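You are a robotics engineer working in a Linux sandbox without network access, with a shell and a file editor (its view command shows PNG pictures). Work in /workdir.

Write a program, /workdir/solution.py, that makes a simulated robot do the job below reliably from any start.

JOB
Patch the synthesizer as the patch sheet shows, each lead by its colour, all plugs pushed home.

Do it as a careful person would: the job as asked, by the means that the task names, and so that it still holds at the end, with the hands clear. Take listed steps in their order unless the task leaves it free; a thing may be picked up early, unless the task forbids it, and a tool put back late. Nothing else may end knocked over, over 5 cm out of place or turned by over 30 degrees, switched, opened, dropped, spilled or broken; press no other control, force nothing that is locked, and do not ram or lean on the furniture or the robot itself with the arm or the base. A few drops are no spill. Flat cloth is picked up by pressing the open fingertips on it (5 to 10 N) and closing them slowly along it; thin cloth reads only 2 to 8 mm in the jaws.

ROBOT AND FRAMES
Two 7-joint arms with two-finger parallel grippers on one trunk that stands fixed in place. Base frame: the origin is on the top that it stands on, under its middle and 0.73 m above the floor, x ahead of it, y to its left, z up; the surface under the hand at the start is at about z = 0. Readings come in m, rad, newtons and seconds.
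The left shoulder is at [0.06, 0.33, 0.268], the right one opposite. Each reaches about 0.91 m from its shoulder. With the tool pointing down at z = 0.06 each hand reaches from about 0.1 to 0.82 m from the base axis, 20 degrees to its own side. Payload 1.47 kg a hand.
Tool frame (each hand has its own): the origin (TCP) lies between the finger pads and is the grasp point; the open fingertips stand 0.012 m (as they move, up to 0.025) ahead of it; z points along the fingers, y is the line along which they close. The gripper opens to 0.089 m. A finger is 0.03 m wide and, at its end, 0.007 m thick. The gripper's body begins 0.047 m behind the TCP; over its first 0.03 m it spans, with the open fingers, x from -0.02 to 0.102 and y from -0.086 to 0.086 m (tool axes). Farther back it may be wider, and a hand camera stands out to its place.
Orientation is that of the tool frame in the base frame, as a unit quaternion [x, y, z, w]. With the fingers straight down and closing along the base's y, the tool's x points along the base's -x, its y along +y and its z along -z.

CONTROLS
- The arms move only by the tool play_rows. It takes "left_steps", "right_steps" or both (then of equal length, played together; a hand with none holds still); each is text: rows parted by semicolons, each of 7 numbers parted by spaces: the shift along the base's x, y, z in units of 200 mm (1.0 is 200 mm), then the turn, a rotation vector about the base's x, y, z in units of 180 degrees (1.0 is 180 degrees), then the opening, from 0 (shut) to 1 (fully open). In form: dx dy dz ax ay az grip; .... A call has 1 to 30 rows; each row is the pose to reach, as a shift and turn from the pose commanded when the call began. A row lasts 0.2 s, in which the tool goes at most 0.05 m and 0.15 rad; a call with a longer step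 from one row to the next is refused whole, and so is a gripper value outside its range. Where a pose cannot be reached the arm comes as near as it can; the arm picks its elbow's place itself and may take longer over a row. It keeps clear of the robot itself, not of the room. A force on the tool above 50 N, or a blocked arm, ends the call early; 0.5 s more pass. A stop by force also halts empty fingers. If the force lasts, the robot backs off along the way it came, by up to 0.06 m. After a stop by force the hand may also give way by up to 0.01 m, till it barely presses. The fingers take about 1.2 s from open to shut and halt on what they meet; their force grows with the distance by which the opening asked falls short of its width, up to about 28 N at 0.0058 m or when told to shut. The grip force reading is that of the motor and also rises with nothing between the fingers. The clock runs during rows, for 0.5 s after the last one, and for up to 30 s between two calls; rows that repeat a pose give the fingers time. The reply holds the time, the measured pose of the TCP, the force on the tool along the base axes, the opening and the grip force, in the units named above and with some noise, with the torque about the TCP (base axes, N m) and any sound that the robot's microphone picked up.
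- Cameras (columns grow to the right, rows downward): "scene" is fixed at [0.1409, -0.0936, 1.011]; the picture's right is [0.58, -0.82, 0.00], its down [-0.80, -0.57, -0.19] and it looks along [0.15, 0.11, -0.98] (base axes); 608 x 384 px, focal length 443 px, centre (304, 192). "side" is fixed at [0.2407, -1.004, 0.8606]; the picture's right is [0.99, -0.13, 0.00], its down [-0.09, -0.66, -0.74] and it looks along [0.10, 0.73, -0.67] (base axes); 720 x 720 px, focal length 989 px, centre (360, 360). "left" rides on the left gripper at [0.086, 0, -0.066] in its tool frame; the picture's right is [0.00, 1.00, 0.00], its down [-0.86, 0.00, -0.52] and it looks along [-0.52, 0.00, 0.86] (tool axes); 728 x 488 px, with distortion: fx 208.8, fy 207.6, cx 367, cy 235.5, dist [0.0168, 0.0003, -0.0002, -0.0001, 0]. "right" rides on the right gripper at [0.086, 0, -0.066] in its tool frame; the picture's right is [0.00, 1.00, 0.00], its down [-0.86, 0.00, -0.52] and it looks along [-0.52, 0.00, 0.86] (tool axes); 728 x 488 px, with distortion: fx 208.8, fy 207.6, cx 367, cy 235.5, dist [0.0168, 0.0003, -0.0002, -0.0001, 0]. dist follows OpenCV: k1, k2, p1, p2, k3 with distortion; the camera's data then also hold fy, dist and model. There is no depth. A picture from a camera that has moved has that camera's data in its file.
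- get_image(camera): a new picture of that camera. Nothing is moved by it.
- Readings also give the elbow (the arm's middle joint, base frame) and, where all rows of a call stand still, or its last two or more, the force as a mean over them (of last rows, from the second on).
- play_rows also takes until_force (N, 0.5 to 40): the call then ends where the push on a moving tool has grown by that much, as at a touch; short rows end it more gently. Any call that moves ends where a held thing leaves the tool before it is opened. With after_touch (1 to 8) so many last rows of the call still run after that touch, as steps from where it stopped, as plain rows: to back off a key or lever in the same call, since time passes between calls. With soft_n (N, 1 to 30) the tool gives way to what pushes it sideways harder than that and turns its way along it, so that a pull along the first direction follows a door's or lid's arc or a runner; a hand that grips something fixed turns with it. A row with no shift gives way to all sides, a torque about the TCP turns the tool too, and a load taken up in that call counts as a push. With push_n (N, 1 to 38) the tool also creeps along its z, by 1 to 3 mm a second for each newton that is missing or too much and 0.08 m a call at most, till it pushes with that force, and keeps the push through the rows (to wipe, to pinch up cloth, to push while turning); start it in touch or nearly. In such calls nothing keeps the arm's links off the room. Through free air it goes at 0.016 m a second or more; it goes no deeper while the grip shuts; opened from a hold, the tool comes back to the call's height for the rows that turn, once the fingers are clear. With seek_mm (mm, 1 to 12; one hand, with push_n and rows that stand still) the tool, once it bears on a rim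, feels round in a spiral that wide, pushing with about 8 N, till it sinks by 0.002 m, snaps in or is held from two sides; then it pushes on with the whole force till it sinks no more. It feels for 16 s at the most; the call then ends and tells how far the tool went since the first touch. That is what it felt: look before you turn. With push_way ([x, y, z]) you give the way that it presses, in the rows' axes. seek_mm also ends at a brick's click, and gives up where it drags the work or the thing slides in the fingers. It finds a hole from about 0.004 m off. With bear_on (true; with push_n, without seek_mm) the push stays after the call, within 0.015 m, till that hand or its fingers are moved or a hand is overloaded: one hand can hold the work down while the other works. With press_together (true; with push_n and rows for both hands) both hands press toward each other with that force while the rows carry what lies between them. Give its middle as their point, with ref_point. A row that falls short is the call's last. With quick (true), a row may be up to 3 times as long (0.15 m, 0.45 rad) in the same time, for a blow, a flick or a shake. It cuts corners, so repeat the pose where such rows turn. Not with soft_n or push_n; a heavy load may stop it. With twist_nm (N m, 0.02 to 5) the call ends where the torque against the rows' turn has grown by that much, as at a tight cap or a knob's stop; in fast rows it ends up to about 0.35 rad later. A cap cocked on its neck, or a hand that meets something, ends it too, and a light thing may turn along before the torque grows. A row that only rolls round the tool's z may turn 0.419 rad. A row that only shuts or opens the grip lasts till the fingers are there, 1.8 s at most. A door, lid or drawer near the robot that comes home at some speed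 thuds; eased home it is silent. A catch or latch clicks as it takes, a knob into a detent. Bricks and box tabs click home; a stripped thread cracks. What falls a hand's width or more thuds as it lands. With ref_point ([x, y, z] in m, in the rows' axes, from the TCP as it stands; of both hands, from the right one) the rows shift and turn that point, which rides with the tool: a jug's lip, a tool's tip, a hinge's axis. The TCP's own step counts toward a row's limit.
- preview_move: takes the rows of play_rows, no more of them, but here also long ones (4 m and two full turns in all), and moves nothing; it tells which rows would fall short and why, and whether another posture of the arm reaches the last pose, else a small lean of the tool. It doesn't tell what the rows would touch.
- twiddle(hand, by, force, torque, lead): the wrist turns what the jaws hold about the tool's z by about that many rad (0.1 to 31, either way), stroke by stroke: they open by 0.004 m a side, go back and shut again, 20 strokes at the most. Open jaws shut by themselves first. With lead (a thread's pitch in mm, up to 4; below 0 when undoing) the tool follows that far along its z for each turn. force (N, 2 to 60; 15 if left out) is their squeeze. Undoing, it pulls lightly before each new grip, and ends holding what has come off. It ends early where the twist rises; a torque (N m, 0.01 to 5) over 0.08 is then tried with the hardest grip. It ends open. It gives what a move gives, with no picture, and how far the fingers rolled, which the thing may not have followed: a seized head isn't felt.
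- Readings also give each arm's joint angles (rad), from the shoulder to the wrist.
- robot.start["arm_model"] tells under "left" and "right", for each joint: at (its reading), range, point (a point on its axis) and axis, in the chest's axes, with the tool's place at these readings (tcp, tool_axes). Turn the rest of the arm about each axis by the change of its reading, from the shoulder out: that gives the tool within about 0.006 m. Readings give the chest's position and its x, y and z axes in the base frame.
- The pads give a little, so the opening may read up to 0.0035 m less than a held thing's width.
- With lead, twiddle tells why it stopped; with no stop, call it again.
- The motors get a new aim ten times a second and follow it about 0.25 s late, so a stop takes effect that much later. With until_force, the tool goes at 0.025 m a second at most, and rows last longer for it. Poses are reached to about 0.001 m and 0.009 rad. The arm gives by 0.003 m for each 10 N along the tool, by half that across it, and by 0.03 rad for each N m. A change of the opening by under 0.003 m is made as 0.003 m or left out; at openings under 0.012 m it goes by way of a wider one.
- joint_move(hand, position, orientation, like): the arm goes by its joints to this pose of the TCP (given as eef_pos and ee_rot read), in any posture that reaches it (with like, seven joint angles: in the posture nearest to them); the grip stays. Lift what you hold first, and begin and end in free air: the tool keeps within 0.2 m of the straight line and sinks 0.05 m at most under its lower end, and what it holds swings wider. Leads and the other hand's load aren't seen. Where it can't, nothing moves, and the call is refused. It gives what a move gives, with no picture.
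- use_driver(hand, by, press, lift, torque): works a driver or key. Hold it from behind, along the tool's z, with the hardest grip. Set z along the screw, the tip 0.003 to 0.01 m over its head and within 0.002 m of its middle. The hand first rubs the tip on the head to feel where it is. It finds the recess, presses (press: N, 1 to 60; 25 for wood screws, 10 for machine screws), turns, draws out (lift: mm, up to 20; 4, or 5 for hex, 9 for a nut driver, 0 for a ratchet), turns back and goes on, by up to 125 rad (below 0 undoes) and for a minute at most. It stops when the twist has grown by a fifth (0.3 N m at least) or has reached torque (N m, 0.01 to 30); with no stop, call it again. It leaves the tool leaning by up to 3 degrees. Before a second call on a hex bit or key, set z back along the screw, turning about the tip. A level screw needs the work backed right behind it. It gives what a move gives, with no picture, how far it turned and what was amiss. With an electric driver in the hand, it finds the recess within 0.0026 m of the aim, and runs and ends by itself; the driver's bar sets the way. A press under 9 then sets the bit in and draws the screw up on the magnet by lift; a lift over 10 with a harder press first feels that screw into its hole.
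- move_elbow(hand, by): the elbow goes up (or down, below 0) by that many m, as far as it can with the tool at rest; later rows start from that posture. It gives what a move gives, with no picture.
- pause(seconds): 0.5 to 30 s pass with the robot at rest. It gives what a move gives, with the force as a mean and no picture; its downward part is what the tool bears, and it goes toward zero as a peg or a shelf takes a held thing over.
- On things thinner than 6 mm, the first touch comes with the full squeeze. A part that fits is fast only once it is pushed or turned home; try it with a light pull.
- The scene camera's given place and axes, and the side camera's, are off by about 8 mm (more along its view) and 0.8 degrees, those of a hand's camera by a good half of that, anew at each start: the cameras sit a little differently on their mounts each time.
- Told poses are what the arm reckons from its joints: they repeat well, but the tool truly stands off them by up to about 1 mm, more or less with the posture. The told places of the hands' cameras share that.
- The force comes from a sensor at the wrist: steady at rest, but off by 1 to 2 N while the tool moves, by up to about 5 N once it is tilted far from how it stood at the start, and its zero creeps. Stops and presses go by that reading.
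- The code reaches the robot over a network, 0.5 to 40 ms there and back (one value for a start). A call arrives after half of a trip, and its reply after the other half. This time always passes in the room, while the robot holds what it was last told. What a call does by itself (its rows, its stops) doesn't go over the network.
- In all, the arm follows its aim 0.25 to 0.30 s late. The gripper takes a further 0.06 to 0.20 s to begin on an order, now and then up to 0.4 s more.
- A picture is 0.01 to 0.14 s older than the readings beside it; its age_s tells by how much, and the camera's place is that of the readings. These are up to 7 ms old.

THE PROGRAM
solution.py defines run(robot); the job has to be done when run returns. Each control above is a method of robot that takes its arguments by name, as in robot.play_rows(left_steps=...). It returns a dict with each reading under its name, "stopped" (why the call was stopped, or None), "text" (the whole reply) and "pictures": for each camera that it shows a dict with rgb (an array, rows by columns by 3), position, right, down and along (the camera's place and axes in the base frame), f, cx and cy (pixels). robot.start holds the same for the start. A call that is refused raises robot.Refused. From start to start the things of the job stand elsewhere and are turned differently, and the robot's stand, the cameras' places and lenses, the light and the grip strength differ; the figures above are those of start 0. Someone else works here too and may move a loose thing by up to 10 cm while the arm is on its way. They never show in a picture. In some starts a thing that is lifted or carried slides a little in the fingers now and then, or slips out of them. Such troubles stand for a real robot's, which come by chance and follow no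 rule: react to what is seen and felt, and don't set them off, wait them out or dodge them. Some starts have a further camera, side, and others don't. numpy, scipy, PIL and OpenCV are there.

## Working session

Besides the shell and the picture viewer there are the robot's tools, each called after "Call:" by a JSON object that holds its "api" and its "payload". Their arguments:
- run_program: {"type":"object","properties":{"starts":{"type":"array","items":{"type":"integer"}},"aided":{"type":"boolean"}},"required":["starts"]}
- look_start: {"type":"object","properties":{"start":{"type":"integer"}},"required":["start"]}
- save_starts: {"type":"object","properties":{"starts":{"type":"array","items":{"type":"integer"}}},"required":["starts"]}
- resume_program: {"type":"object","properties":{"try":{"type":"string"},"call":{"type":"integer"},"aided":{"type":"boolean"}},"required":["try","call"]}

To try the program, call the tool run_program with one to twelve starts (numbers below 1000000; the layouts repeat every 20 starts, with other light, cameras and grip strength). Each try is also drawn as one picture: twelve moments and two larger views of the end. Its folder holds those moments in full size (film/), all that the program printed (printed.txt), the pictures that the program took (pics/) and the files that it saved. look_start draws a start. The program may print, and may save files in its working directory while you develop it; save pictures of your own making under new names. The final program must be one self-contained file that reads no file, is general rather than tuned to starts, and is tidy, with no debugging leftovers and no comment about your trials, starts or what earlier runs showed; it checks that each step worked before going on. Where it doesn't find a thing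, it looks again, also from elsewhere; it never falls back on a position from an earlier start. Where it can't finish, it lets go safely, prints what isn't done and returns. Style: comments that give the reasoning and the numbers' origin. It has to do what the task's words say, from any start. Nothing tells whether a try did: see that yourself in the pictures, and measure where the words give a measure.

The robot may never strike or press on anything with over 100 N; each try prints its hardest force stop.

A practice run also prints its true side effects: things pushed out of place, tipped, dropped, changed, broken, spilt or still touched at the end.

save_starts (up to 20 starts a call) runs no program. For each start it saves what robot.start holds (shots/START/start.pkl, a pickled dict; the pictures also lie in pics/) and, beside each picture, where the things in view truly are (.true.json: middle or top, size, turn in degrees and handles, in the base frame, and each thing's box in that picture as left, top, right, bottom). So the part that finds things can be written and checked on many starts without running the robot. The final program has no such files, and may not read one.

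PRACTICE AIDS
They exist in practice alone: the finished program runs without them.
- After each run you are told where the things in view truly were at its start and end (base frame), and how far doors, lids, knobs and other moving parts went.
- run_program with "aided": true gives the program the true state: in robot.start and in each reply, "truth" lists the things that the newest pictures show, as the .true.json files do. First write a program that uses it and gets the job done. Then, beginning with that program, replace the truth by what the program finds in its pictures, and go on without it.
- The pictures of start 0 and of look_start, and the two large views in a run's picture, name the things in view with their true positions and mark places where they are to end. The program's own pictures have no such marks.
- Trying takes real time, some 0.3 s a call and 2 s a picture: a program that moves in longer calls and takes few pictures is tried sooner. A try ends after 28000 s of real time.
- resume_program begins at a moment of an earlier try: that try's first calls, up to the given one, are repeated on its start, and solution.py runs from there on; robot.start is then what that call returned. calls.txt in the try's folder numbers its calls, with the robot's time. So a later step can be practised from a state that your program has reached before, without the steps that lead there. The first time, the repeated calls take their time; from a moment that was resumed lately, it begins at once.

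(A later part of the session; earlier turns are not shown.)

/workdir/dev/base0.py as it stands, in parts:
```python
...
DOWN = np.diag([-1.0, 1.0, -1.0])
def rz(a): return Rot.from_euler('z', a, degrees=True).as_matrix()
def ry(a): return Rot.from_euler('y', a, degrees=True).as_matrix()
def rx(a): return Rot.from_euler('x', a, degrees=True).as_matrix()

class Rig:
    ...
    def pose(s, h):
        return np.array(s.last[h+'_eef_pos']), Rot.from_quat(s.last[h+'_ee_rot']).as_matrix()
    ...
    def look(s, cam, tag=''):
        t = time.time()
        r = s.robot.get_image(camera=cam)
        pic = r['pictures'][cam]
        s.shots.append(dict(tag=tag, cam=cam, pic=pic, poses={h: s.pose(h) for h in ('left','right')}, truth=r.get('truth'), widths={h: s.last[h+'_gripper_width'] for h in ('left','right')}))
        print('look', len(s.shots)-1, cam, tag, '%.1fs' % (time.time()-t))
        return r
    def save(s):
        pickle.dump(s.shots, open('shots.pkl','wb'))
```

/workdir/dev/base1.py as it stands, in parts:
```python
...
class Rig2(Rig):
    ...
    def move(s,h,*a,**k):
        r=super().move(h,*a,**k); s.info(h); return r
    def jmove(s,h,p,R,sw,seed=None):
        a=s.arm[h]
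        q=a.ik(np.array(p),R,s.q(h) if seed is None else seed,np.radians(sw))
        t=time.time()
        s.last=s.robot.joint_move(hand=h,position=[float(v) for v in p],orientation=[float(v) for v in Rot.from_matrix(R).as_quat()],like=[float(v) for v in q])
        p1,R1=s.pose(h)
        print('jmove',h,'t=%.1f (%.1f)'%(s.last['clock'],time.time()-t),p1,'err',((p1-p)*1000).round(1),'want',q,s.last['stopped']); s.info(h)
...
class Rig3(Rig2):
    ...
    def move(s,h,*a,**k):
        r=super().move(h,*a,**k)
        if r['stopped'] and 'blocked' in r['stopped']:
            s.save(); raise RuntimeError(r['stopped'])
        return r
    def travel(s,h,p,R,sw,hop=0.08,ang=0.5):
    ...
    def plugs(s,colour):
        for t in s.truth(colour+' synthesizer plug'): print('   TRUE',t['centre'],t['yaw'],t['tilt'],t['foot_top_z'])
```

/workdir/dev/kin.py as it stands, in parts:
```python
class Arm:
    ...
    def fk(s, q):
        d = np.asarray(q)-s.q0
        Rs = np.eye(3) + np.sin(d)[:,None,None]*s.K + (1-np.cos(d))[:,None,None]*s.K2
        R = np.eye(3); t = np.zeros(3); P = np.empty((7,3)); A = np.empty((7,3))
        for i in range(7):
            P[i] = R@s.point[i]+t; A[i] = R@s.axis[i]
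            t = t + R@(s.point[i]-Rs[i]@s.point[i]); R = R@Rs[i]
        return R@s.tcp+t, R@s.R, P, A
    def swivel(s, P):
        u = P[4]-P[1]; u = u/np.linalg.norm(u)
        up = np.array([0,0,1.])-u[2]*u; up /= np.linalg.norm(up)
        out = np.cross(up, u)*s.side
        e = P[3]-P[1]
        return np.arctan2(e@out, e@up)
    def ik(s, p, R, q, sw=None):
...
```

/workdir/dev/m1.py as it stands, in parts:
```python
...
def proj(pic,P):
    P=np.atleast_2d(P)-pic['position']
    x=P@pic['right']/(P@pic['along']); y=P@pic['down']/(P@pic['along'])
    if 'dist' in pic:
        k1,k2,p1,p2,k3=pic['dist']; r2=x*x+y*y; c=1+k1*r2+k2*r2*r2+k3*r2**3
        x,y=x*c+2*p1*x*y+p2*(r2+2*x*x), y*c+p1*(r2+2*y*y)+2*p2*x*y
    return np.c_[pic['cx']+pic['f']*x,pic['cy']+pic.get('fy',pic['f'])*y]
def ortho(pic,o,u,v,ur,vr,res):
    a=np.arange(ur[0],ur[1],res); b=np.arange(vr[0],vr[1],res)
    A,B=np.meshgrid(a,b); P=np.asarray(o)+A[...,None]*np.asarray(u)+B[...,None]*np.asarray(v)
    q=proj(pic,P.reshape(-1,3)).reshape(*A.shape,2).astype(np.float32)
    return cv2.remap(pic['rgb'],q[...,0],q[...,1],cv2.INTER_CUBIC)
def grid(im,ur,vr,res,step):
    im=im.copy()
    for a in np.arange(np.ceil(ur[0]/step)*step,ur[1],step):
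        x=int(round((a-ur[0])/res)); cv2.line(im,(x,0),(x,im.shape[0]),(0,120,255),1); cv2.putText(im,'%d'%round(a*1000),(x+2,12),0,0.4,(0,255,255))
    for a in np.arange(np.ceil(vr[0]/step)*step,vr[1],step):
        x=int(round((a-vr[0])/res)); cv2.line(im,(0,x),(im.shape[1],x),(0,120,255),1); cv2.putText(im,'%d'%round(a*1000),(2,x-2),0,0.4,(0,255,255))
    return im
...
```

View /workdir/mine/z.png

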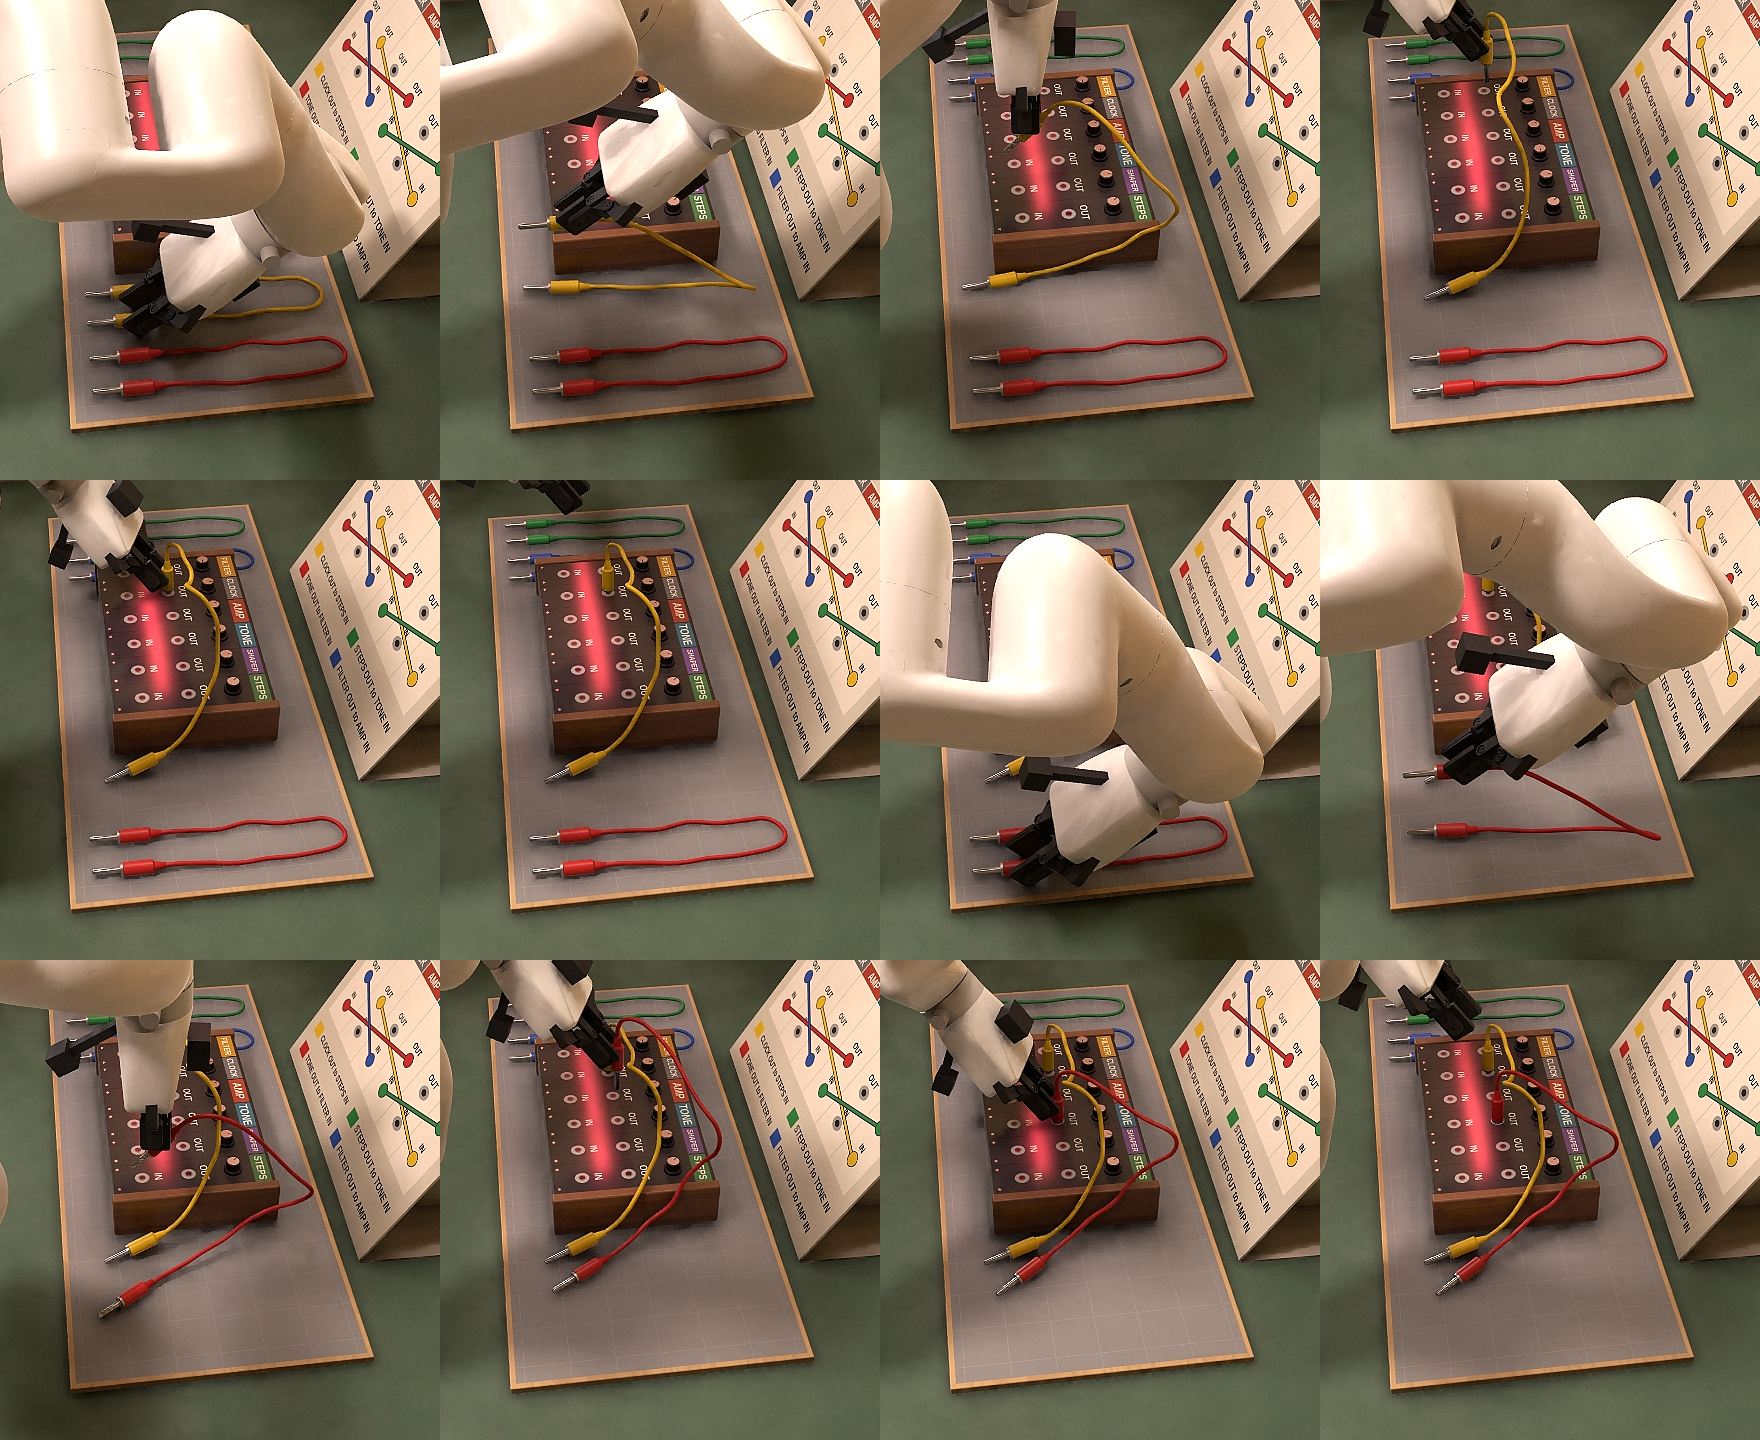

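```bash
cd /workdir; awk '$2>47 && $2<56' runs/004_start0/calls.txt; cat > dev/e3.py <<'E'
def run(robot):
    g = Rig3(robot); h='right'
    g.grip[h]=0.3
    p,R=g.pose(h); g.plugs('yellow')
    J=np.array([0.3638,0.0518,0.0665])
    FRONT=np.array([0.015,0,0.025])
    g.move(h,p+[0,0,0.04],R,step=0.01)
    t=J+[0,0,0.047]-R@FRONT
    g.move(h,t,R,step=0.01,hold=2); g.look(h); g.look('side')
    g.move(h,t,R,grip=0.0105/0.089,hold=5); g.look(h); g.look('side')
    for f in (4,12,12,10):
        g.move(h,J+[0,0,0.028]-R@FRONT,R,step=0.001,until_force=f); p1,R1=g.pose(h); print('corner',(p1+R1@FRONT-J)*1000); g.plugs('yellow')
    g.look(h); g.look('side')
    g.move(h,t,R,step=0.005); g.move(h,grip=0.3,hold=4)
    g.move(h,t-0.04*R[:,2],R,step=0.01)
    g.travel(h,[0.33,-0.1,0.3],DOWN,20)
    # outline pictures: the tool's axes square to the side camera
    pic=robot.start['pictures'].get('side') or g.shots[-1]['pic']
    z=pic['down']; v=pic['along']
    for tag,x in (('xz',-pic['right']),('yz',v)):
        Rg=Rot.from_matrix(np.c_[x,np.cross(z,x),z]).as_matrix()
        try:
            g.jmove(h,[0.33,-0.3,0.2],Rg,20); g.look('side',tag)
            g.move(h,grip=0.17,hold=4); g.look('side',tag); g.move(h,grip=0.3,hold=4)
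        except robot.Refused as e: print(e)
    g.save()
E
cat dev/base0.py dev/kin.py dev/base1.py dev/e3.py > solution.py
```

```text
50 47.9 s play_rows
51 49.0 s play_rows
52 49.1 s get_image
53 49.1 s get_image
54 49.1 s preview_move
55 51.9 s play_rows
56 53.4 s play_rows
57 53.4 s get_image
58 54.4 s joint_move
59 55.3 s joint_move
60 55.3 s get_image
61 55.4 s preview_move
```

Call:
{"api": "resume_program", "payload": {"try": "004_start0", "call": 55, "aided": true}}

```text
start 0: the program ran to its end; ended at 86 s after 34 calls; force stops 0; side effects: none; picture: runs/005_start0/film.png
truly, at the start (base frame, m): yellow synthesizer lead middle [0.414, -0.238, 0.013]; yellow synthesizer plug middle [0.274, -0.216, 0.017], turned -90.0 degrees; yellow synthesizer plug middle [0.274, -0.26, 0.017], turned -90.0 degrees; green synthesizer lead middle [0.414, 0.287, 0.013]; green synthesizer plug middle [0.273, 0.309, 0.017], turned -90.0 degrees; green synthesizer plug middle [0.273, 0.265, 0.017], turned -90.0 degrees; red synthesizer lead middle [0.414, -0.333, 0.013]; red synthesizer plug middle [0.274, -0.311, 0.017], turned -90.0 degrees; red synthesizer plug middle [0.274, -0.355, 0.017], turned -90.0 degrees; blue synthesizer lead middle [0.414, 0.192, 0.013]; blue synthesizer plug middle [0.273, 0.214, 0.017], turned -90.0 degrees; blue synthesizer plug middle [0.273, 0.17, 0.017], turned -90.0 degrees; desktop synthesizer middle [0.37, -0.023, 0.045], turned -90.0 degrees; synthesizer kit board middle [0.37, -0.023, 0.005], turned -90.0 degrees; patch sheet middle [0.65, -0.045, 0.133], turned -91.0 degrees
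truly, at the end (base frame, m): yellow synthesizer lead middle [0.378, -0.097, 0.134]; yellow synthesizer plug middle [0.293, -0.217, 0.023], turned 103.0 degrees; yellow synthesizer plug middle [0.365, 0.052, 0.076], turned -119.0 degrees; green synthesizer lead middle [0.414, 0.287, 0.013]; green synthesizer plug middle [0.273, 0.309, 0.017], turned -90.0 degrees; green synthesizer plug middle [0.273, 0.265, 0.017], turned -90.0 degrees; red synthesizer lead middle [0.414, -0.333, 0.013]; red synthesizer plug middle [0.274, -0.311, 0.017], turned -90.0 degrees; red synthesizer plug middle [0.274, -0.355, 0.017], turned -90.0 degrees; blue synthesizer lead middle [0.414, 0.192, 0.013]; blue synthesizer plug middle [0.273, 0.214, 0.017], turned -90.0 degrees; blue synthesizer plug middle [0.273, 0.17, 0.017], turned -90.0 degrees; desktop synthesizer middle [0.369, -0.023, 0.045], turned -90.0 degrees; synthesizer kit board middle [0.369, -0.023, 0.005], turned -90.0 degrees; bundle goods board middle [0.175, -0.358, -0.167], turned -90.0 degrees; patch sheet middle [0.65, -0.045, 0.133], turned -91.0 degrees
.155 -1.133  1.199 -0.895] elbow [0.175, -0.262, 0.5339] sw 18 gf 0.4 T [-0.09, 0.01, -0.07] ['stopped in row 3 (right hand): the held thing left the tool; the commanded pose is now the measured one']
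move right t=69.2 (0.8s) at [0.36  0.052 0.142] err [-0.1  0.2  0.1] rot 0.000 F [-0.4, 1.2, 0.6] w 0.0273 stop None
     q [ 0.187  0.354  1.065  2.155 -1.133  1.199 -0.895] elbow [0.175, -0.262, 0.5339] sw 18 gf 0.0 T [-0.12, 0.02, -0.1] []
move right t=70.7 (0.7s) at [0.335 0.062 0.173] err [-0.1 -0.4  0.6] rot 0.002 F [-0.4, 1.3, 0.0] w 0.0273 stop None
     q [ 0.185  0.271  1.129  2.142 -1.03   1.232 -0.93 ] elbow [0.15, -0.2649, 0.5439] sw 15 gf 0.1 T [-0.15, -0.03, -0.1] []
travel 3 t=75.1 [ 0.33 -0.1   0.3 ] want [-1.777  0.503  2.614  2.237 -0.252  1.356 -2.195] F [-0.2, -0.1, 0.2] w 0.0273
     q [-1.653  0.548  2.524  2.236 -0.312  1.374 -2.14 ] elbow [0.0811, -0.4481, 0.5399] sw 25 gf 0.0 T [0.01, -0.03, 0.0] []
jmove right t=76.4 (0.3) [ 0.33 -0.3   0.2 ] err [-0.5 -0.1  0.1] want [-1.683  0.43   2.339  2.47  -0.712  1.666 -2.018] None
     q [-1.721  0.421  2.374  2.477 -0.705  1.653 -2.028] elbow [0.083, -0.4199, 0.5511] sw 19 gf 0.1 T [-0.03, 0.01, 0.03] []
look 6 side xz 0.8s
move right t=78.2 (0.4s) at [ 0.33 -0.3   0.2 ] err [0.1 0.2 0. ] rot 0.000 F [0.1, 0.3, -0.3] w 0.0151 stop None
     q [-1.721  0.421  2.374  2.477 -0.705  1.653 -2.028] elbow [0.083, -0.4199, 0.5511] sw 19 gf 0.1 T [-0.04, 0.03, 0.02] []
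look 7 side xz 0.6s
move right t=80.2 (0.4s) at [ 0.33 -0.3   0.2 ] err [ 0.   0.  -0.1] rot 0.000 F [-0.1, 0.1, -0.4] w 0.0273 stop None
     q [-1.721  0.421  2.374  2.477 -0.705  1.653 -2.028] elbow [0.083, -0.4199, 0.5511] sw 19 gf 0.1 T [-0.03, 0.01, 0.03] []
jmove right t=82.7 (0.7) [ 0.329 -0.3    0.2  ] err [-0.6 -0.2 -0.2] want [-1.682  0.43   2.338  2.47  -0.712  1.666 -0.447] None
     q [-1.6    0.473  2.274  2.47  -0.738  1.698 -0.414] elbow [0.097, -0.4351, 0.544] sw 23 gf 0.0 T [-0.02, 0.0, 0.06] []
look 8 side yz 0.8s
move right t=84.7 (0.4s) at [ 0.33 -0.3   0.2 ] err [ 0.1 -0.1  0. ] rot 0.004 F [0.1, 0.4, -0.4] w 0.0151 stop None
     q [-1.6    0.471  2.271  2.468 -0.738  1.698 -0.415] elbow [0.0971, -0.434, 0.5441] sw 23 gf 0.0 T [-0.07, 0.03, 0.02] []
look 9 side yz 0.6s
move right t=86.4 (0.4s) at [ 0.33 -0.3   0.2 ] err [ 0.   0.  -0.1] rot 0.000 F [-0.1, 0.2, -0.6] w 0.0273 stop None
     q [-1.6    0.471  2.271  2.468 -0.738  1.698 -0.415] elbow [0.0971, -0.434, 0.5441] sw 23 gf 0.1 T [-0.06, 0.01, 0.04] []
```

```bash
cd /workdir; cat > dev/pp.py <<'E'
import re,sys
L=open(sys.argv[1]).read().split('\n')
out=[]
for l in L:
    if l.startswith('look'): continue
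    if l.startswith('     q'):
        m=re.search(r'sw (\S+) gf (\S+) T (\[.*?\]) (.*)',l); out[-1]+=' sw%s gf%s %s'%(m[1],m[2],m[4] if m[4]!='[]' else '')
    else: out.append(re.sub(r'move right t=\S+ \(\S+\) at |want \[.*?\]|rot \S+|stop .*','',l))
print('\n'.join(o[:200] for o in out[int(sys.argv[2]):int(sys.argv[3])]))
E
python3 dev/pp.py runs/005_start0/printed.txt 0 24; cat > dev/m4.py <<'E'
import sys; sys.path.insert(0,'dev')
from m1 import *
S=pickle.load(open('runs/005_start0/shots.pkl','rb'))
out=[]
for i,ax,ur in ((6,0,(-0.08,0.13)),(8,1,(-0.08,0.08)),(9,1,(-0.08,0.08))):
    s=S[i]; p,R=s['poses']['right']; vr=(-0.2,0.04)
    out.append(grid(cv2.convertScaleAbs(ortho(s['pic'],p,R[:,ax],R[:,2],ur,vr,0.0004),alpha=2.2),ur,vr,0.0004,0.02))
a=np.hstack(out)
b=np.hstack([cv2.resize(S[i]['pic']['rgb'][110:330,257:477],None,fx=2,fy=2,interpolation=cv2.INTER_CUBIC) for i in (0,2,4)])
b=cv2.resize(cv2.convertScaleAbs(b,alpha=1.5),(a.shape[1],b.shape[0]))
cv2.imwrite('mine/z.png',np.vstack([a,b])[...,::-1])
E
python3 dev/m4.py
```

```text
   TRUE [0.293, -0.217, 0.023] 103.0 73 [0.004, 0.042]
   TRUE [0.364, 0.052, 0.081] -118.0 1 [0.042, 0.12]
[0.339 0.056 0.134] err [-4.  -3.7 -8.5]  F [-0.6, 1.3, 0.4] w 0.0267  sw19 gf0.0 
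[0.36  0.053 0.142] err [ 0.4 -0.  -0.1]  F [-0.8, 0.9, 0.3] w 0.0267  sw18 gf0.2 
[0.359 0.053 0.142] err [-0.  -0.2 -0.4]  F [-0.6, 0.9, 0.6] w 0.0108  sw18 gf0.4 
[0.359 0.054 0.137] err [-0.4  0.5 14.1]  F [-0.6, 0.8, 1.3] w 0.0111  sw19 gf0.8 ["stopped in row 9 (right hand): the force on the tool changed by as much as was asked; the commanded pose now lies on
corner [-0.474  0.496 42.107]
   TRUE [0.293, -0.217, 0.023] 103.0 73 [0.004, 0.042]
   TRUE [0.364, 0.052, 0.081] -118.0 0 [0.042, 0.12]
[0.359 0.054 0.132] err [0.1 0.6 8.6]  F [-0.9, 1.3, 1.4] w 0.0089  sw19 gf8.7 ['heard: snap', "stopped in row 14 (right hand): the force on the tool changed by as much as was asked; the commanded pos
corner [ 0.289  0.69  36.643]
   TRUE [0.293, -0.217, 0.023] 103.0 73 [0.004, 0.042]
   TRUE [0.364, 0.052, 0.076] -118.0 0 [0.037, 0.115]
[0.359 0.053 0.132] err [0.1 0.2 8.6]  F [-0.5, 1.9, 1.3] w 0.0089  sw19 gf9.1 ["stopped in row 7 (right hand): the force on the tool changed by as much as was asked; the commanded pose now lies on th
corner [ 0.067  0.085 36.619]
   TRUE [0.293, -0.217, 0.023] 103.0 73 [0.004, 0.042]
   TRUE [0.364, 0.052, 0.076] -118.0 0 [0.037, 0.115]
[0.359 0.053 0.132] err [-0.   0.2  8.6]  F [-1.8, 2.1, 1.3] w 0.0089  sw19 gf9.4 ["stopped in row 6 (right hand): the force on the tool changed by as much as was asked; the commanded pose now lies on
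corner [-0.052  0.308 36.605]
   TRUE [0.293, -0.217, 0.023] 103.0 73 [0.004, 0.042]
   TRUE [0.364, 0.052, 0.076] -118.0 0 [0.037, 0.115]
[0.361 0.052 0.142] err [ 1.2 -1.5 -0.6]  F [-1.0, 0.9, -0.5] w 0.0100  sw18 gf0.4 ['stopped in row 3 (right hand): the held thing left the tool; the commanded pose is now the measured one']
[0.36  0.052 0.142] err [-0.1  0.2  0.1]  F [-0.4, 1.2, 0.6] w 0.0273  sw18 gf0.0 
[0.335 0.062 0.173] err [-0.1 -0.4  0.6]  F [-0.4, 1.3, 0.0] w 0.0273  sw15 gf0.1 
```

View /workdir/mine/z.png

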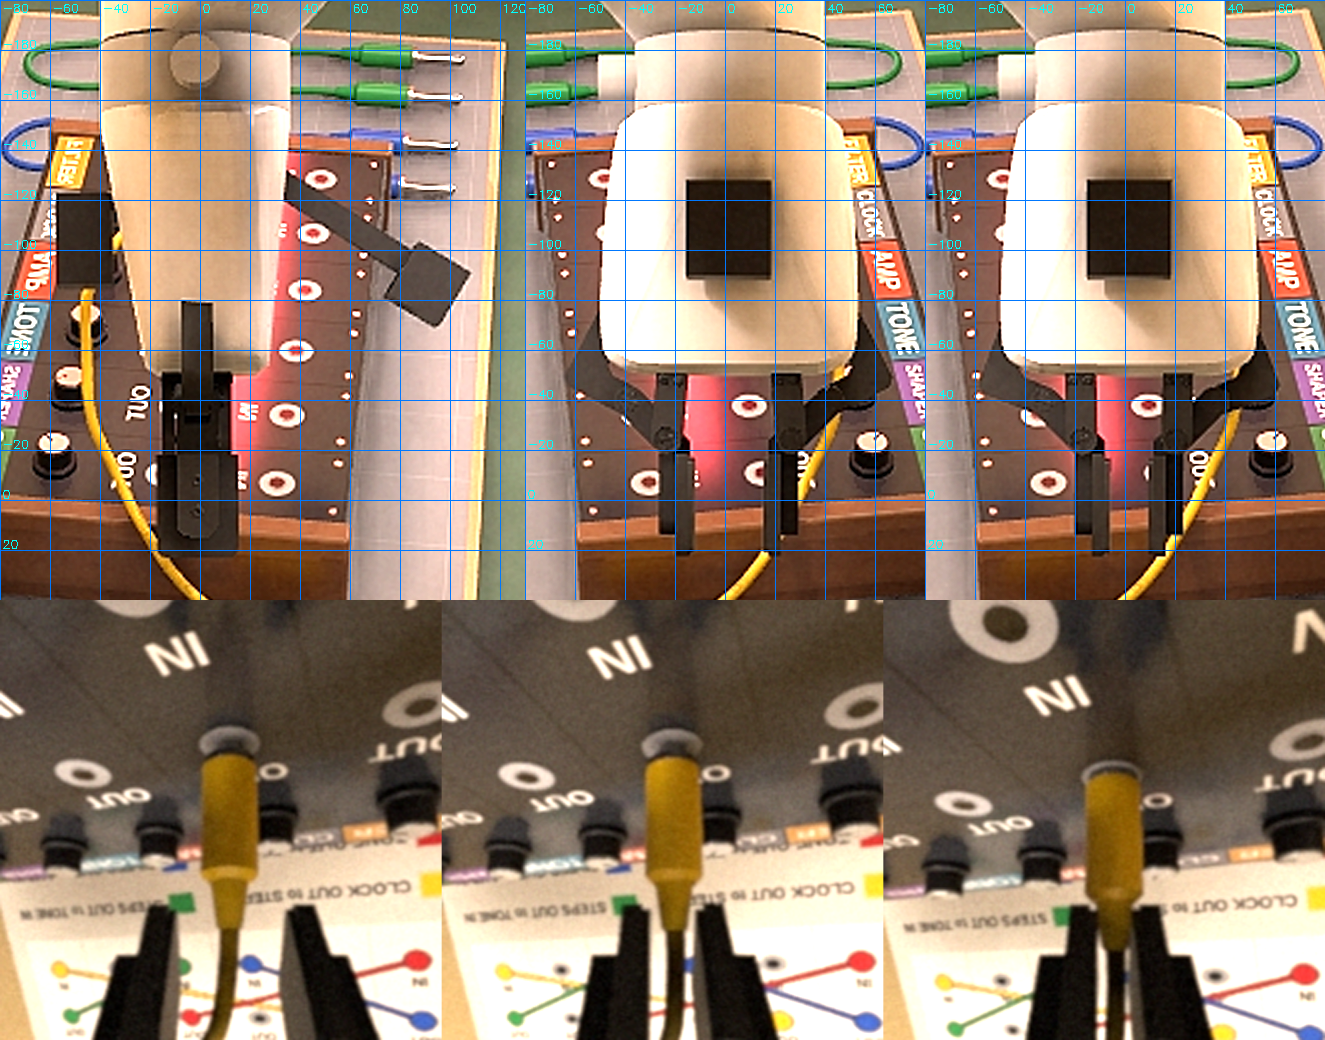

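Call:
{"api": "save_starts", "payload": {"starts": [120,221,322,423,524,625,726,827,928,1029,1130,1231,1332,1433,1534,1635,1736,1837,1938,2039]}}

```text
shots/120: start.pkl, pics/000_scene.true.json, pics/000_right.true.json, pics/000_left.true.json, pics/000_side.true.json
shots/221: start.pkl, pics/000_scene.true.json, pics/000_right.true.json, pics/000_left.true.json, pics/000_side.true.json
shots/322: start.pkl, pics/000_scene.true.json, pics/000_right.true.json, pics/000_left.true.json, pics/000_side.true.json
shots/423: start.pkl, pics/000_scene.true.json, pics/000_right.true.json, pics/000_left.true.json, pics/000_side.true.json
shots/524: start.pkl, pics/000_scene.true.json, pics/000_right.true.json, pics/000_left.true.json, pics/000_side.true.json
shots/625: start.pkl, pics/000_scene.true.json, pics/000_right.true.json, pics/000_left.true.json, pics/000_side.true.json
shots/726: start.pkl, pics/000_scene.true.json, pics/000_right.true.json, pics/000_left.true.json, pics/000_side.true.json
shots/827: start.pkl, pics/000_scene.true.json, pics/000_right.true.json, pics/000_left.true.json, pics/000_side.true.json
shots/928: start.pkl, pics/000_scene.true.json, pics/000_right.true.json, pics/000_left.true.json, pics/000_side.true.json
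shots/1029: start.pkl, pics/000_scene.true.json, pics/000_right.true.json, pics/000_left.true.json, pics/000_side.true.json
shots/1130: start.pkl, pics/000_scene.true.json, pics/000_right.true.json, pics/000_left.true.json, pics/000_side.true.json
shots/1231: start.pkl, pics/000_scene.true.json, pics/000_right.true.json, pics/000_left.true.json, pics/000_side.true.json
shots/1332: start.pkl, pics/000_scene.true.json, pics/000_right.true.json, pics/000_left.true.json, pics/000_side.true.json
shots/1433: start.pkl, pics/000_scene.true.json, pics/000_right.true.json, pics/000_left.true.json, pics/000_side.true.json
shots/1534: start.pkl, pics/000_scene.true.json, pics/000_right.true.json, pics/000_left.true.json, pics/000_side.true.json
shots/1635: start.pkl, pics/000_scene.true.json, pics/000_right.true.json, pics/000_left.true.json, pics/000_side.true.json
shots/1736: start.pkl, pics/000_scene.true.json, pics/000_right.true.json, pics/000_left.true.json, pics/000_side.true.json
shots/1837: start.pkl, pics/000_scene.true.json, pics/000_right.true.json, pics/000_left.true.json, pics/000_side.true.json
shots/1938: start.pkl, pics/000_scene.true.json, pics/000_right.true.json, pics/000_left.true.json, pics/000_side.true.json
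shots/2039: start.pkl, pics/000_scene.true.json, pics/000_right.true.json, pics/000_left.true.json, pics/000_side.true.json
```

```bash
cd /workdir; cat > dev/m5.py <<'E'
import sys,os,json; sys.path.insert(0,'dev')
from m1 import *
np.set_printoptions(precision=2,suppress=True,linewidth=200)
ims=[]; D={}
for s in sorted(map(int,os.listdir('shots'))):
    st=pickle.load(open(f'shots/{s}/start.pkl','rb'))
    T=json.load(open(f'shots/{s}/pics/000_scene.true.json'))['things']
    syn=[t for t in T if t['name']=='desktop synthesizer'][0]
    if s>100: print(s,list(st['pictures']),syn['centre'],syn['yaw'],st['pictures']['left']['f'],st['pictures']['left']['rgb'].shape,st['pictures']['left']['dist'][:2])
    for h in ('left','right'):
        pic=st['pictures'][h]; sg=1 if h=='left' else -1
        a=ortho(pic,[syn['centre'][0],syn['centre'][1],0.0165],[0,1,0],[1,0,0],(0.1,0.42) if sg>0 else (-0.42,-0.1),(-0.19,0.0),0.002)
        ims.append(a)
ims=ims[:80]
cv2.imwrite('mine/z.png',np.vstack([np.hstack(ims[i:i+8]) for i in range(0,80,8)])[...,::-1])
E
python3 dev/m5.py
```

```text
120 ['scene', 'right', 'left', 'side'] [0.369, -0.023, 0.045] -90.0 208.8 (488, 728, 3) [0.02 0.  ]
221 ['scene', 'right', 'left', 'side'] [0.369, 0.027, 0.045] -90.0 208.8 (488, 728, 3) [0.02 0.  ]
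322 ['scene', 'right', 'left', 'side'] [0.368, -0.081, 0.045] -90.0 208.8 (488, 728, 3) [0.02 0.  ]
423 ['scene', 'right', 'left', 'side'] [0.37, 0.034, 0.045] -90.0 208.8 (488, 728, 3) [0.02 0.  ]
524 ['scene', 'right', 'left', 'side'] [0.371, 0.014, 0.045] -90.0 208.8 (488, 728, 3) [0.02 0.  ]
625 ['scene', 'right', 'left', 'side'] [0.319, 0.027, 0.045] -90.0 208.8 (488, 728, 3) [0.02 0.  ]
726 ['scene', 'right', 'left', 'side'] [0.366, -0.012, 0.045] -90.0 208.8 (488, 728, 3) [0.02 0.  ]
827 ['scene', 'right', 'left', 'side'] [0.353, -0.005, 0.045] -87.0 208.8 (488, 728, 3) [0.02 0.  ]
928 ['scene', 'right', 'left', 'side'] [0.37, -0.023, 0.045] -90.0 208.8 (488, 728, 3) [0.02 0.  ]
1029 ['scene', 'right', 'left', 'side'] [0.314, 0.006, 0.045] -89.0 208.8 (488, 728, 3) [0.02 0.  ]
1130 ['scene', 'right', 'left', 'side'] [0.32, -0.023, 0.045] -90.0 208.8 (488, 728, 3) [0.02 0.  ]
1231 ['scene', 'right', 'left', 'side'] [0.369, 0.027, 0.045] -90.0 208.8 (488, 728, 3) [0.02 0.  ]
1332 ['scene', 'right', 'left', 'side'] [0.369, 0.077, 0.045] -90.0 208.8 (488, 728, 3) [0.02 0.  ]
1433 ['scene', 'right', 'left', 'side'] [0.37, -0.023, 0.045] -90.0 208.8 (488, 728, 3) [0.02 0.  ]
1534 ['scene', 'right', 'left', 'side'] [0.369, 0.027, 0.045] -90.0 208.8 (488, 728, 3) [0.02 0.  ]
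1635 ['scene', 'right', 'left', 'side'] [0.369, 0.077, 0.045] -90.0 208.8 (488, 728, 3) [0.02 0.  ]
1736 ['scene', 'right', 'left', 'side'] [0.37, -0.023, 0.045] -90.0 208.8 (488, 728, 3) [0.02 0.  ]
1837 ['scene', 'right', 'left', 'side'] [0.37, -0.023, 0.045] -90.0 208.8 (488, 728, 3) [0.02 0.  ]
1938 ['scene', 'right', 'left', 'side'] [0.37, -0.023, 0.045] -90.0 208.8 (488, 728, 3) [0.02 0.  ]
2039 ['scene', 'right', 'left', 'side'] [0.37, -0.023, 0.045] -90.0 208.8 (488, 728, 3) [0.02 0.  ]
```

View /workdir/mine/z.png

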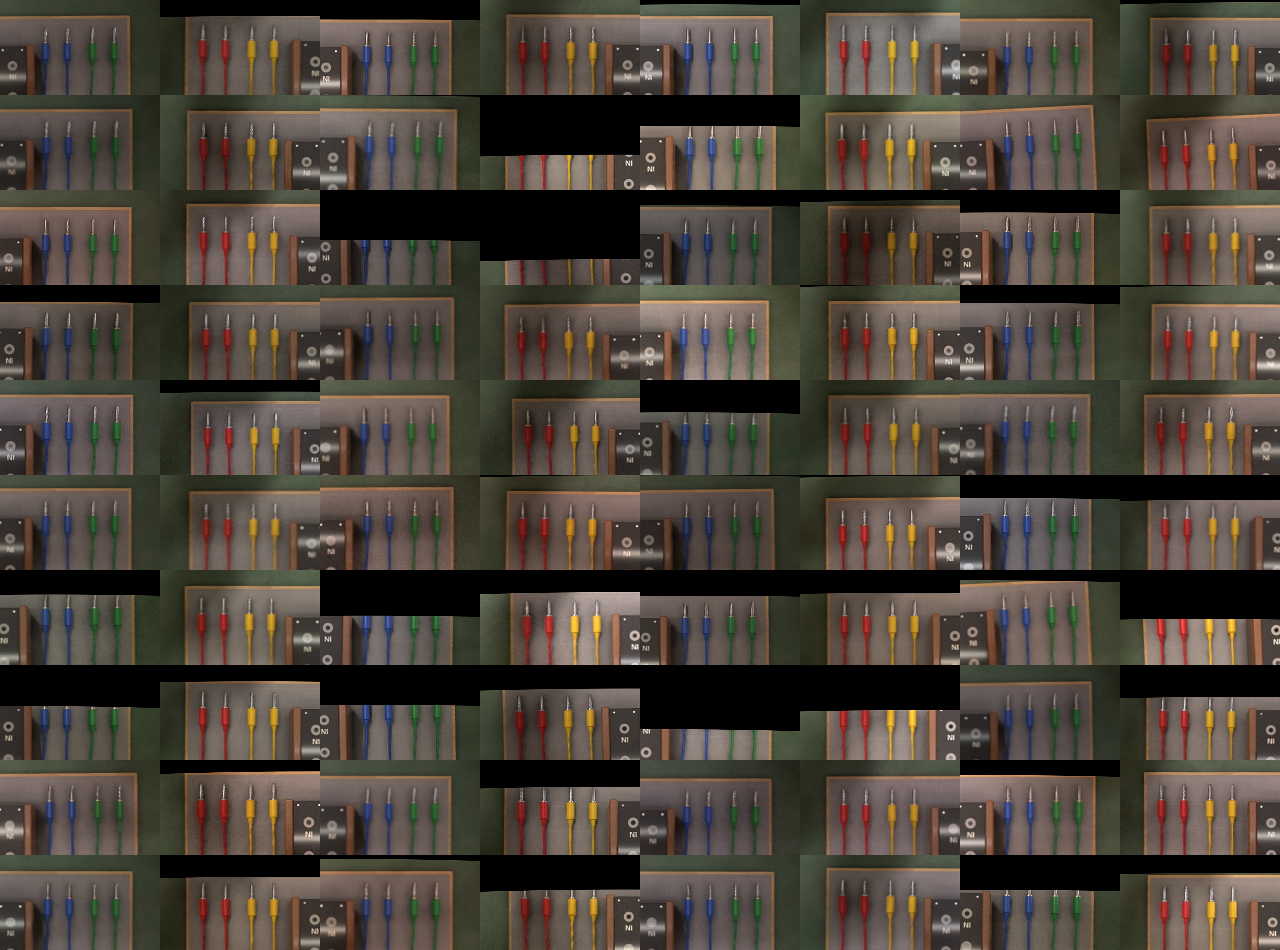

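```bash
cd /workdir; cat > dev/m6.py <<'E'
import sys,os,json; sys.path.insert(0,'dev')
from m1 import *
np.set_printoptions(precision=2,suppress=True,linewidth=200)
D={}
def hs(c):
    c=np.float32(c).reshape(1,1,3); h=cv2.cvtColor(c/255,cv2.COLOR_RGB2HSV)[0,0]; return [(h[0]+40)%360-40,h[1],h[2]]
for s in sorted(map(int,os.listdir('shots'))):
    if s%20 in (7,9,5): continue
    st=pickle.load(open(f'shots/{s}/start.pkl','rb'))
    T=json.load(open(f'shots/{s}/pics/000_scene.true.json'))['things']
    c=np.array([t for t in T if t['name']=='desktop synthesizer'][0]['centre']); c[2]=0
    for h in ('left','right'):
        pic=st['pictures'][h]; sg=1 if h=='left' else -1
        def samp(x,y,z,r=0.004,best=False):
            q=proj(pic,c+[x,sg*y,z])[0]
            if not (5<q[0]<720 and 5<q[1]<270): return None
            a=ortho(pic,c+[x,sg*y,z],[1,0,0],[0,1,0],(-r,r),(-r,r),0.001).reshape(-1,3).astype(float)
            if best:
                sat=a.max(1)-a.min(1); a=a[sat>=np.quantile(sat,0.85)]
            return np.median(a,0)
        grey=samp(0,0.262,0.009)
        if grey is None: continue
        wb=grey.mean()/grey
        D.setdefault('grey',[]).append(hs(grey)+list(wb))
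        for name,a in {('blue' if sg>0 else 'yellow'):(-0.088,0.237,0.02,0.01,True),('green' if sg>0 else 'red'):(-0.088,0.288,0.02,0.01,True),'table':(0,0.42,0),'edge':(0,0.367,0.009,0.012,True),'cheek':(0,0.157,0.07,0.012,True),'panel':(-0.03,0.1,0.066),**({'wall':(0.2,0.7,0.1)} if sg>0 else {})}.items():
            v=samp(*a)
            if v is not None: D.setdefault(name,[]).append(hs(v)+hs(v*wb))
for k,v in D.items():
    v=np.array(v); print(k,len(v),'\n  min',v.min(0),'\n  med',np.median(v,0),'\n  max',v.max(0))
E
python3 dev/m6.py
```

```text
grey 68 
  min [-12.     0.06   0.27   0.85   0.98   1.02] 
  med [20.41  0.18  0.46  0.9   1.02  1.1 ] 
  max [43.64  0.29  0.64  0.97  1.06  1.2 ]
blue 33 
  min [220.     0.53   0.33 221.41   0.61   0.38] 
  med [225.17   0.6    0.44 223.26   0.67   0.48] 
  max [227.37   0.67   0.65 224.88   0.71   0.71]
green 33 
  min [110.     0.46   0.28 125.28   0.5    0.29] 
  med [123.08   0.53   0.36 131.28   0.59   0.37] 
  max [131.56   0.59   0.52 134.36   0.63   0.53]
table 68 
  min [58.38  0.2   0.15 86.57  0.19  0.15] 
  med [ 81.18   0.28   0.24 114.09   0.23   0.24] 
  max [110.     0.41   0.36 129.58   0.34   0.37]
edge 68 
  min [23.14  0.39  0.31 32.14  0.31  0.27] 
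  med [28.2   0.46  0.53 35.35  0.34  0.47] 
  max [35.26  0.56  0.74 37.9   0.45  0.67]
cheek 68 
  min [17.65  0.4   0.32 20.12  0.3   0.28] 
  med [20.77  0.52  0.46 23.85  0.42  0.41] 
  max [26.04  0.67  0.68 26.64  0.57  0.63]
panel 68 
  min [-34.29   0.03   0.15 -34.19   0.     0.14] 
  med [ 24.85   0.15   0.23 185.02   0.04   0.22] 
  max [ 45.     0.26   0.78 315.31   0.15   0.8 ]
yellow 34 
  min [37.45  0.79  0.52 46.12  0.74  0.44] 
  med [41.57  0.83  0.79 47.86  0.79  0.7 ] 
  max [45.18  0.88  0.96 49.11  0.83  0.85]
red 34 
  min [ 0.    0.73  0.32 -2.18  0.66  0.27] 
  med [1.94 0.77 0.59 0.41 0.72 0.54] 
  max [5.14 0.86 0.8  4.34 0.81 0.71]
wall 4 
  min [34.41  0.44  0.39 38.29  0.4   0.37] 
  med [36.    0.49  0.45 43.54  0.41  0.42] 
  max [37.96  0.52  0.51 43.79  0.43  0.46]
```

```bash
cd /workdir; cat > dev/e4.py <<'E'
def run(robot):
    g = Rig3(robot); h='right'; a=g.arm[h]
    g.travel('left',[0.40,0.2,0.33],DOWN,0)
    def go(p,R,sw,seed):
        q=a.ik(np.array(p),R,seed,np.radians(sw)); t=g.last['clock']; q0=g.q(h)
        try:
            g.last=robot.joint_move(hand=h,position=[float(v) for v in p],orientation=[float(v) for v in Rot.from_matrix(R).as_quat()],like=[float(v) for v in q])
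        except robot.Refused as e:
            print('refused',q,e); return
        q1=g.q(h); p1,R1,P,A=a.fk(q1)
        print('sw %d->%.1f'%(sw,np.degrees(a.swivel(P))),q,'d',q1-q,'dt %.1f dq %.2f'%(g.last['clock']-t,np.abs(q-q0).max()),'fk',((p1-g.pose(h)[0])*1000).round(1),g.last['stopped'])
    seed=[0,0.3,0,2.3,0,1.3,-3]
    for y,rho,sw in ((-0.2,0,0),(-0.2,0,0),(-0.25,0,0),(-0.27,0,0),(-0.29,0,4),(-0.31,-5,4),(-0.31,-5,0),(-0.31,-10,-5),(-0.31,-5,10),(-0.2,0,-10)):
        go([0.3,y,0.14],rx(rho)@ry(50)@DOWN,sw,seed)
    seed=[1,0.3,0,2.3,-1,1,-1]
    for x,y,phi,sw in ((0.31,0,0,0),(0.31,0,-30,0),(0.31,-0.1,-30,0),(0.26,-0.1,-30,0),(0.26,-0.1,0,0),(0.26,-0.2,-45,0),(0.26,-0.2,-20,0),(0.26,0,0,0),(0.26,0.1,0,0),(0.26,0.1,30,0),(0.26,0.1,-30,0),(0.26,0.1,-30,15),(0.26,0.1,-30,-15),(0.31,0,0,15),(0.31,0,0,-15)):
        print(x,y,phi,end=' '); go([x-0.02,y,0.17],rz(phi)@ry(-40)@DOWN,sw,seed)
    print(g.last['text'])
    print(robot.preview_move(right_steps='-0.3 0 0 0 0 0 1;-0.6 0 0 0 0 0 1;-0.9 0 0 0 0 0 1')['text'])
E
cat dev/base0.py dev/kin.py dev/base1.py dev/e4.py > solution.py
```

```text
(no output)
```

Call:
{"api": "run_program", "payload": {"starts": [0]}}

```text
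start 0: the program ran to its end; ended at 47 s after 28 calls; force stops 0; side effects: none; picture: runs/007_start0/film.png
truly, at the start (base frame, m): yellow synthesizer lead middle [0.414, -0.238, 0.013]; yellow synthesizer plug middle [0.274, -0.216, 0.017], turned -90.0 degrees; yellow synthesizer plug middle [0.274, -0.26, 0.017], turned -90.0 degrees; green synthesizer lead middle [0.414, 0.287, 0.013]; green synthesizer plug middle [0.273, 0.309, 0.017], turned -90.0 degrees; green synthesizer plug middle [0.273, 0.265, 0.017], turned -90.0 degrees; red synthesizer lead middle [0.414, -0.333, 0.013]; red synthesizer plug middle [0.274, -0.311, 0.017], turned -90.0 degrees; red synthesizer plug middle [0.274, -0.355, 0.017], turned -90.0 degrees; blue synthesizer lead middle [0.414, 0.192, 0.013]; blue synthesizer plug middle [0.273, 0.214, 0.017], turned -90.0 degrees; blue synthesizer plug middle [0.273, 0.17, 0.017], turned -90.0 degrees; desktop synthesizer middle [0.37, -0.023, 0.045], turned -90.0 degrees; synthesizer kit board middle [0.37, -0.023, 0.005], turned -90.0 degrees; patch sheet middle [0.65, -0.045, 0.133], turned -91.0 degrees
truly, at the end (base frame, m): yellow synthesizer lead middle [0.414, -0.238, 0.013]; yellow synthesizer plug middle [0.274, -0.216, 0.017], turned -90.0 degrees; yellow synthesizer plug middle [0.274, -0.26, 0.017], turned -90.0 degrees; green synthesizer lead middle [0.414, 0.287, 0.013]; green synthesizer plug middle [0.273, 0.309, 0.017], turned -90.0 degrees; green synthesizer plug middle [0.273, 0.265, 0.017], turned -90.0 degrees; red synthesizer lead middle [0.414, -0.333, 0.013]; red synthesizer plug middle [0.274, -0.311, 0.017], turned -90.0 degrees; red synthesizer plug middle [0.274, -0.355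, 0.017], turned -90.0 degrees; blue synthesizer lead middle [0.414, 0.192, 0.013]; blue synthesizer plug middle [0.273, 0.214, 0.017], turned -90.0 degrees; blue synthesizer plug middle [0.273, 0.17, 0.017], turned -90.0 degrees; desktop synthesizer middle [0.37, -0.023, 0.045], turned -90.0 degrees; synthesizer kit board middle [0.37, -0.023, 0.005], turned -90.0 degrees; patch sheet middle [0.65, -0.045, 0.133], turned -91.0 degrees
k [ 0.4 -0.9 -0.1] None
0.26 -0.2 -20 sw 0->0.1 [ 1.33  -1.045  0.     3.078 -0.728  1.288 -1.186] d [-0.002 -0.006 -0.002  0.001 -0.002 -0.    -0.011] dt 1.2 dq 0.38 fk [0.3 0.2 0.4] None
0.26 0 0 sw 0->-0.7 [ 1.393 -0.289  0.     2.632 -0.932  0.908 -1.109] d [-0.042  0.003  0.042 -0.002  0.01  -0.004 -0.006] dt 1.6 dq 0.76 fk [-0.1 -0.1 -0. ] None
0.26 0.1 0 sw 0->0.2 [ 1.44   0.035  0.     2.29  -0.904  0.946 -1.1  ] d [-0.091  0.002  0.093 -0.002  0.     0.003 -0.005] dt 1.1 dq 0.34 fk [-0.8  0.2 -0.5] None
0.26 0.1 30 sw 0->-0.1 [ 1.273 -0.129  0.001  2.519 -1.182  0.494 -1.385] d [-0.016  0.002  0.015 -0.002  0.011 -0.002 -0.013] dt 1.2 dq 0.46 fk [-0.2 -0.1 -0.8] None
0.26 0.1 -30 sw 0->0.6 [ 1.464  0.254 -0.     1.972 -0.654  1.307 -0.849] d [-0.033 -0.001  0.037  0.002 -0.011  0.002  0.006] dt 1.7 dq 0.82 fk [-0.6  0.4 -0.1] None
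0.26 0.1 -30 sw 15->14.4 [ 0.752  0.354  0.8    1.948 -0.848  1.455 -0.718] d [ 0.012 -0.008 -0.018  0.002  0.008 -0.008 -0.006] dt 1.5 dq 0.76 fk [ 0.7 -0.7 -0.2] None
0.26 0.1 -30 sw -15->-12.9 [ 2.206  0.349 -0.819  1.994 -0.431  1.193 -1.012] d [-0.075 -0.021  0.084 -0.006 -0.032  0.017  0.024] dt 2.5 dq 1.60 fk [0.5 0.  0.4] None
0.31 0 0 sw 15->17.6 [-1.079  0.347  2.359  2.579 -1.186  1.014 -1.069] d [ 0.086  0.033 -0.074 -0.001 -0.03   0.038  0.015] dt 4.2 dq 3.21 fk [-0.1  0.2  0.3] None
0.31 0 0 sw -15->-57.1 [ 3.575  0.358 -2.379  2.639 -0.731  0.619 -1.37 ] d [-0.526  0.632  0.628  0.017  1.316 -0.062 -0.955] dt 6.2 dq 4.66 fk [ 0.3 -0.2  0.2] None
clock: 47.4
left_eef_pos: [0.4001, 0.2002, 0.3298]
left_ee_rot: [0.0, 1.0, 0.0, 0.0]
left_wrist_force: [-0.7, 0.2, -0.1]
left_torque: [-0.03, -0.11, 0.0]
left_gripper_width: 0.0888
left_gripper_force: 0.1
left_joint angles: [0.372, -0.391, -0.005, 2.133, -0.002, 1.398, -2.775]
left_elbow: [0.0011, 0.3529, 0.5589]
right_eef_pos: [0.29, -0.0, 0.1694]
right_ee_rot: [-0.001, 0.939, -0.001, 0.344]
right_wrist_force: [-0.4, 1.1, 0.6]
right_torque: [-0.14, 0.03, -0.12]
right_gripper_width: 0.0888
right_gripper_force: 0.0
right_joint angles: [3.049, 0.99, -1.751, 2.656, 0.585, 0.557, -2.325]
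right_elbow: [-0.1742, -0.2561, 0.4369]
chest position: [0.0001, -0.0001, 0.2681]
chest axes: [[1.0, 0.0, 0.0], [0.0, 1.0, 0.0], [0.0, 0.0, 1.0]]
right hand would fall short: row 2, 3 (row 2: the arm would meet the robot's body; short by 0.054 m and 0.0 rad; no clear posture reaches the last pose from here; it does with the tool turned by [-0.401, 0.0, -0.332] rad about the base axes)
```

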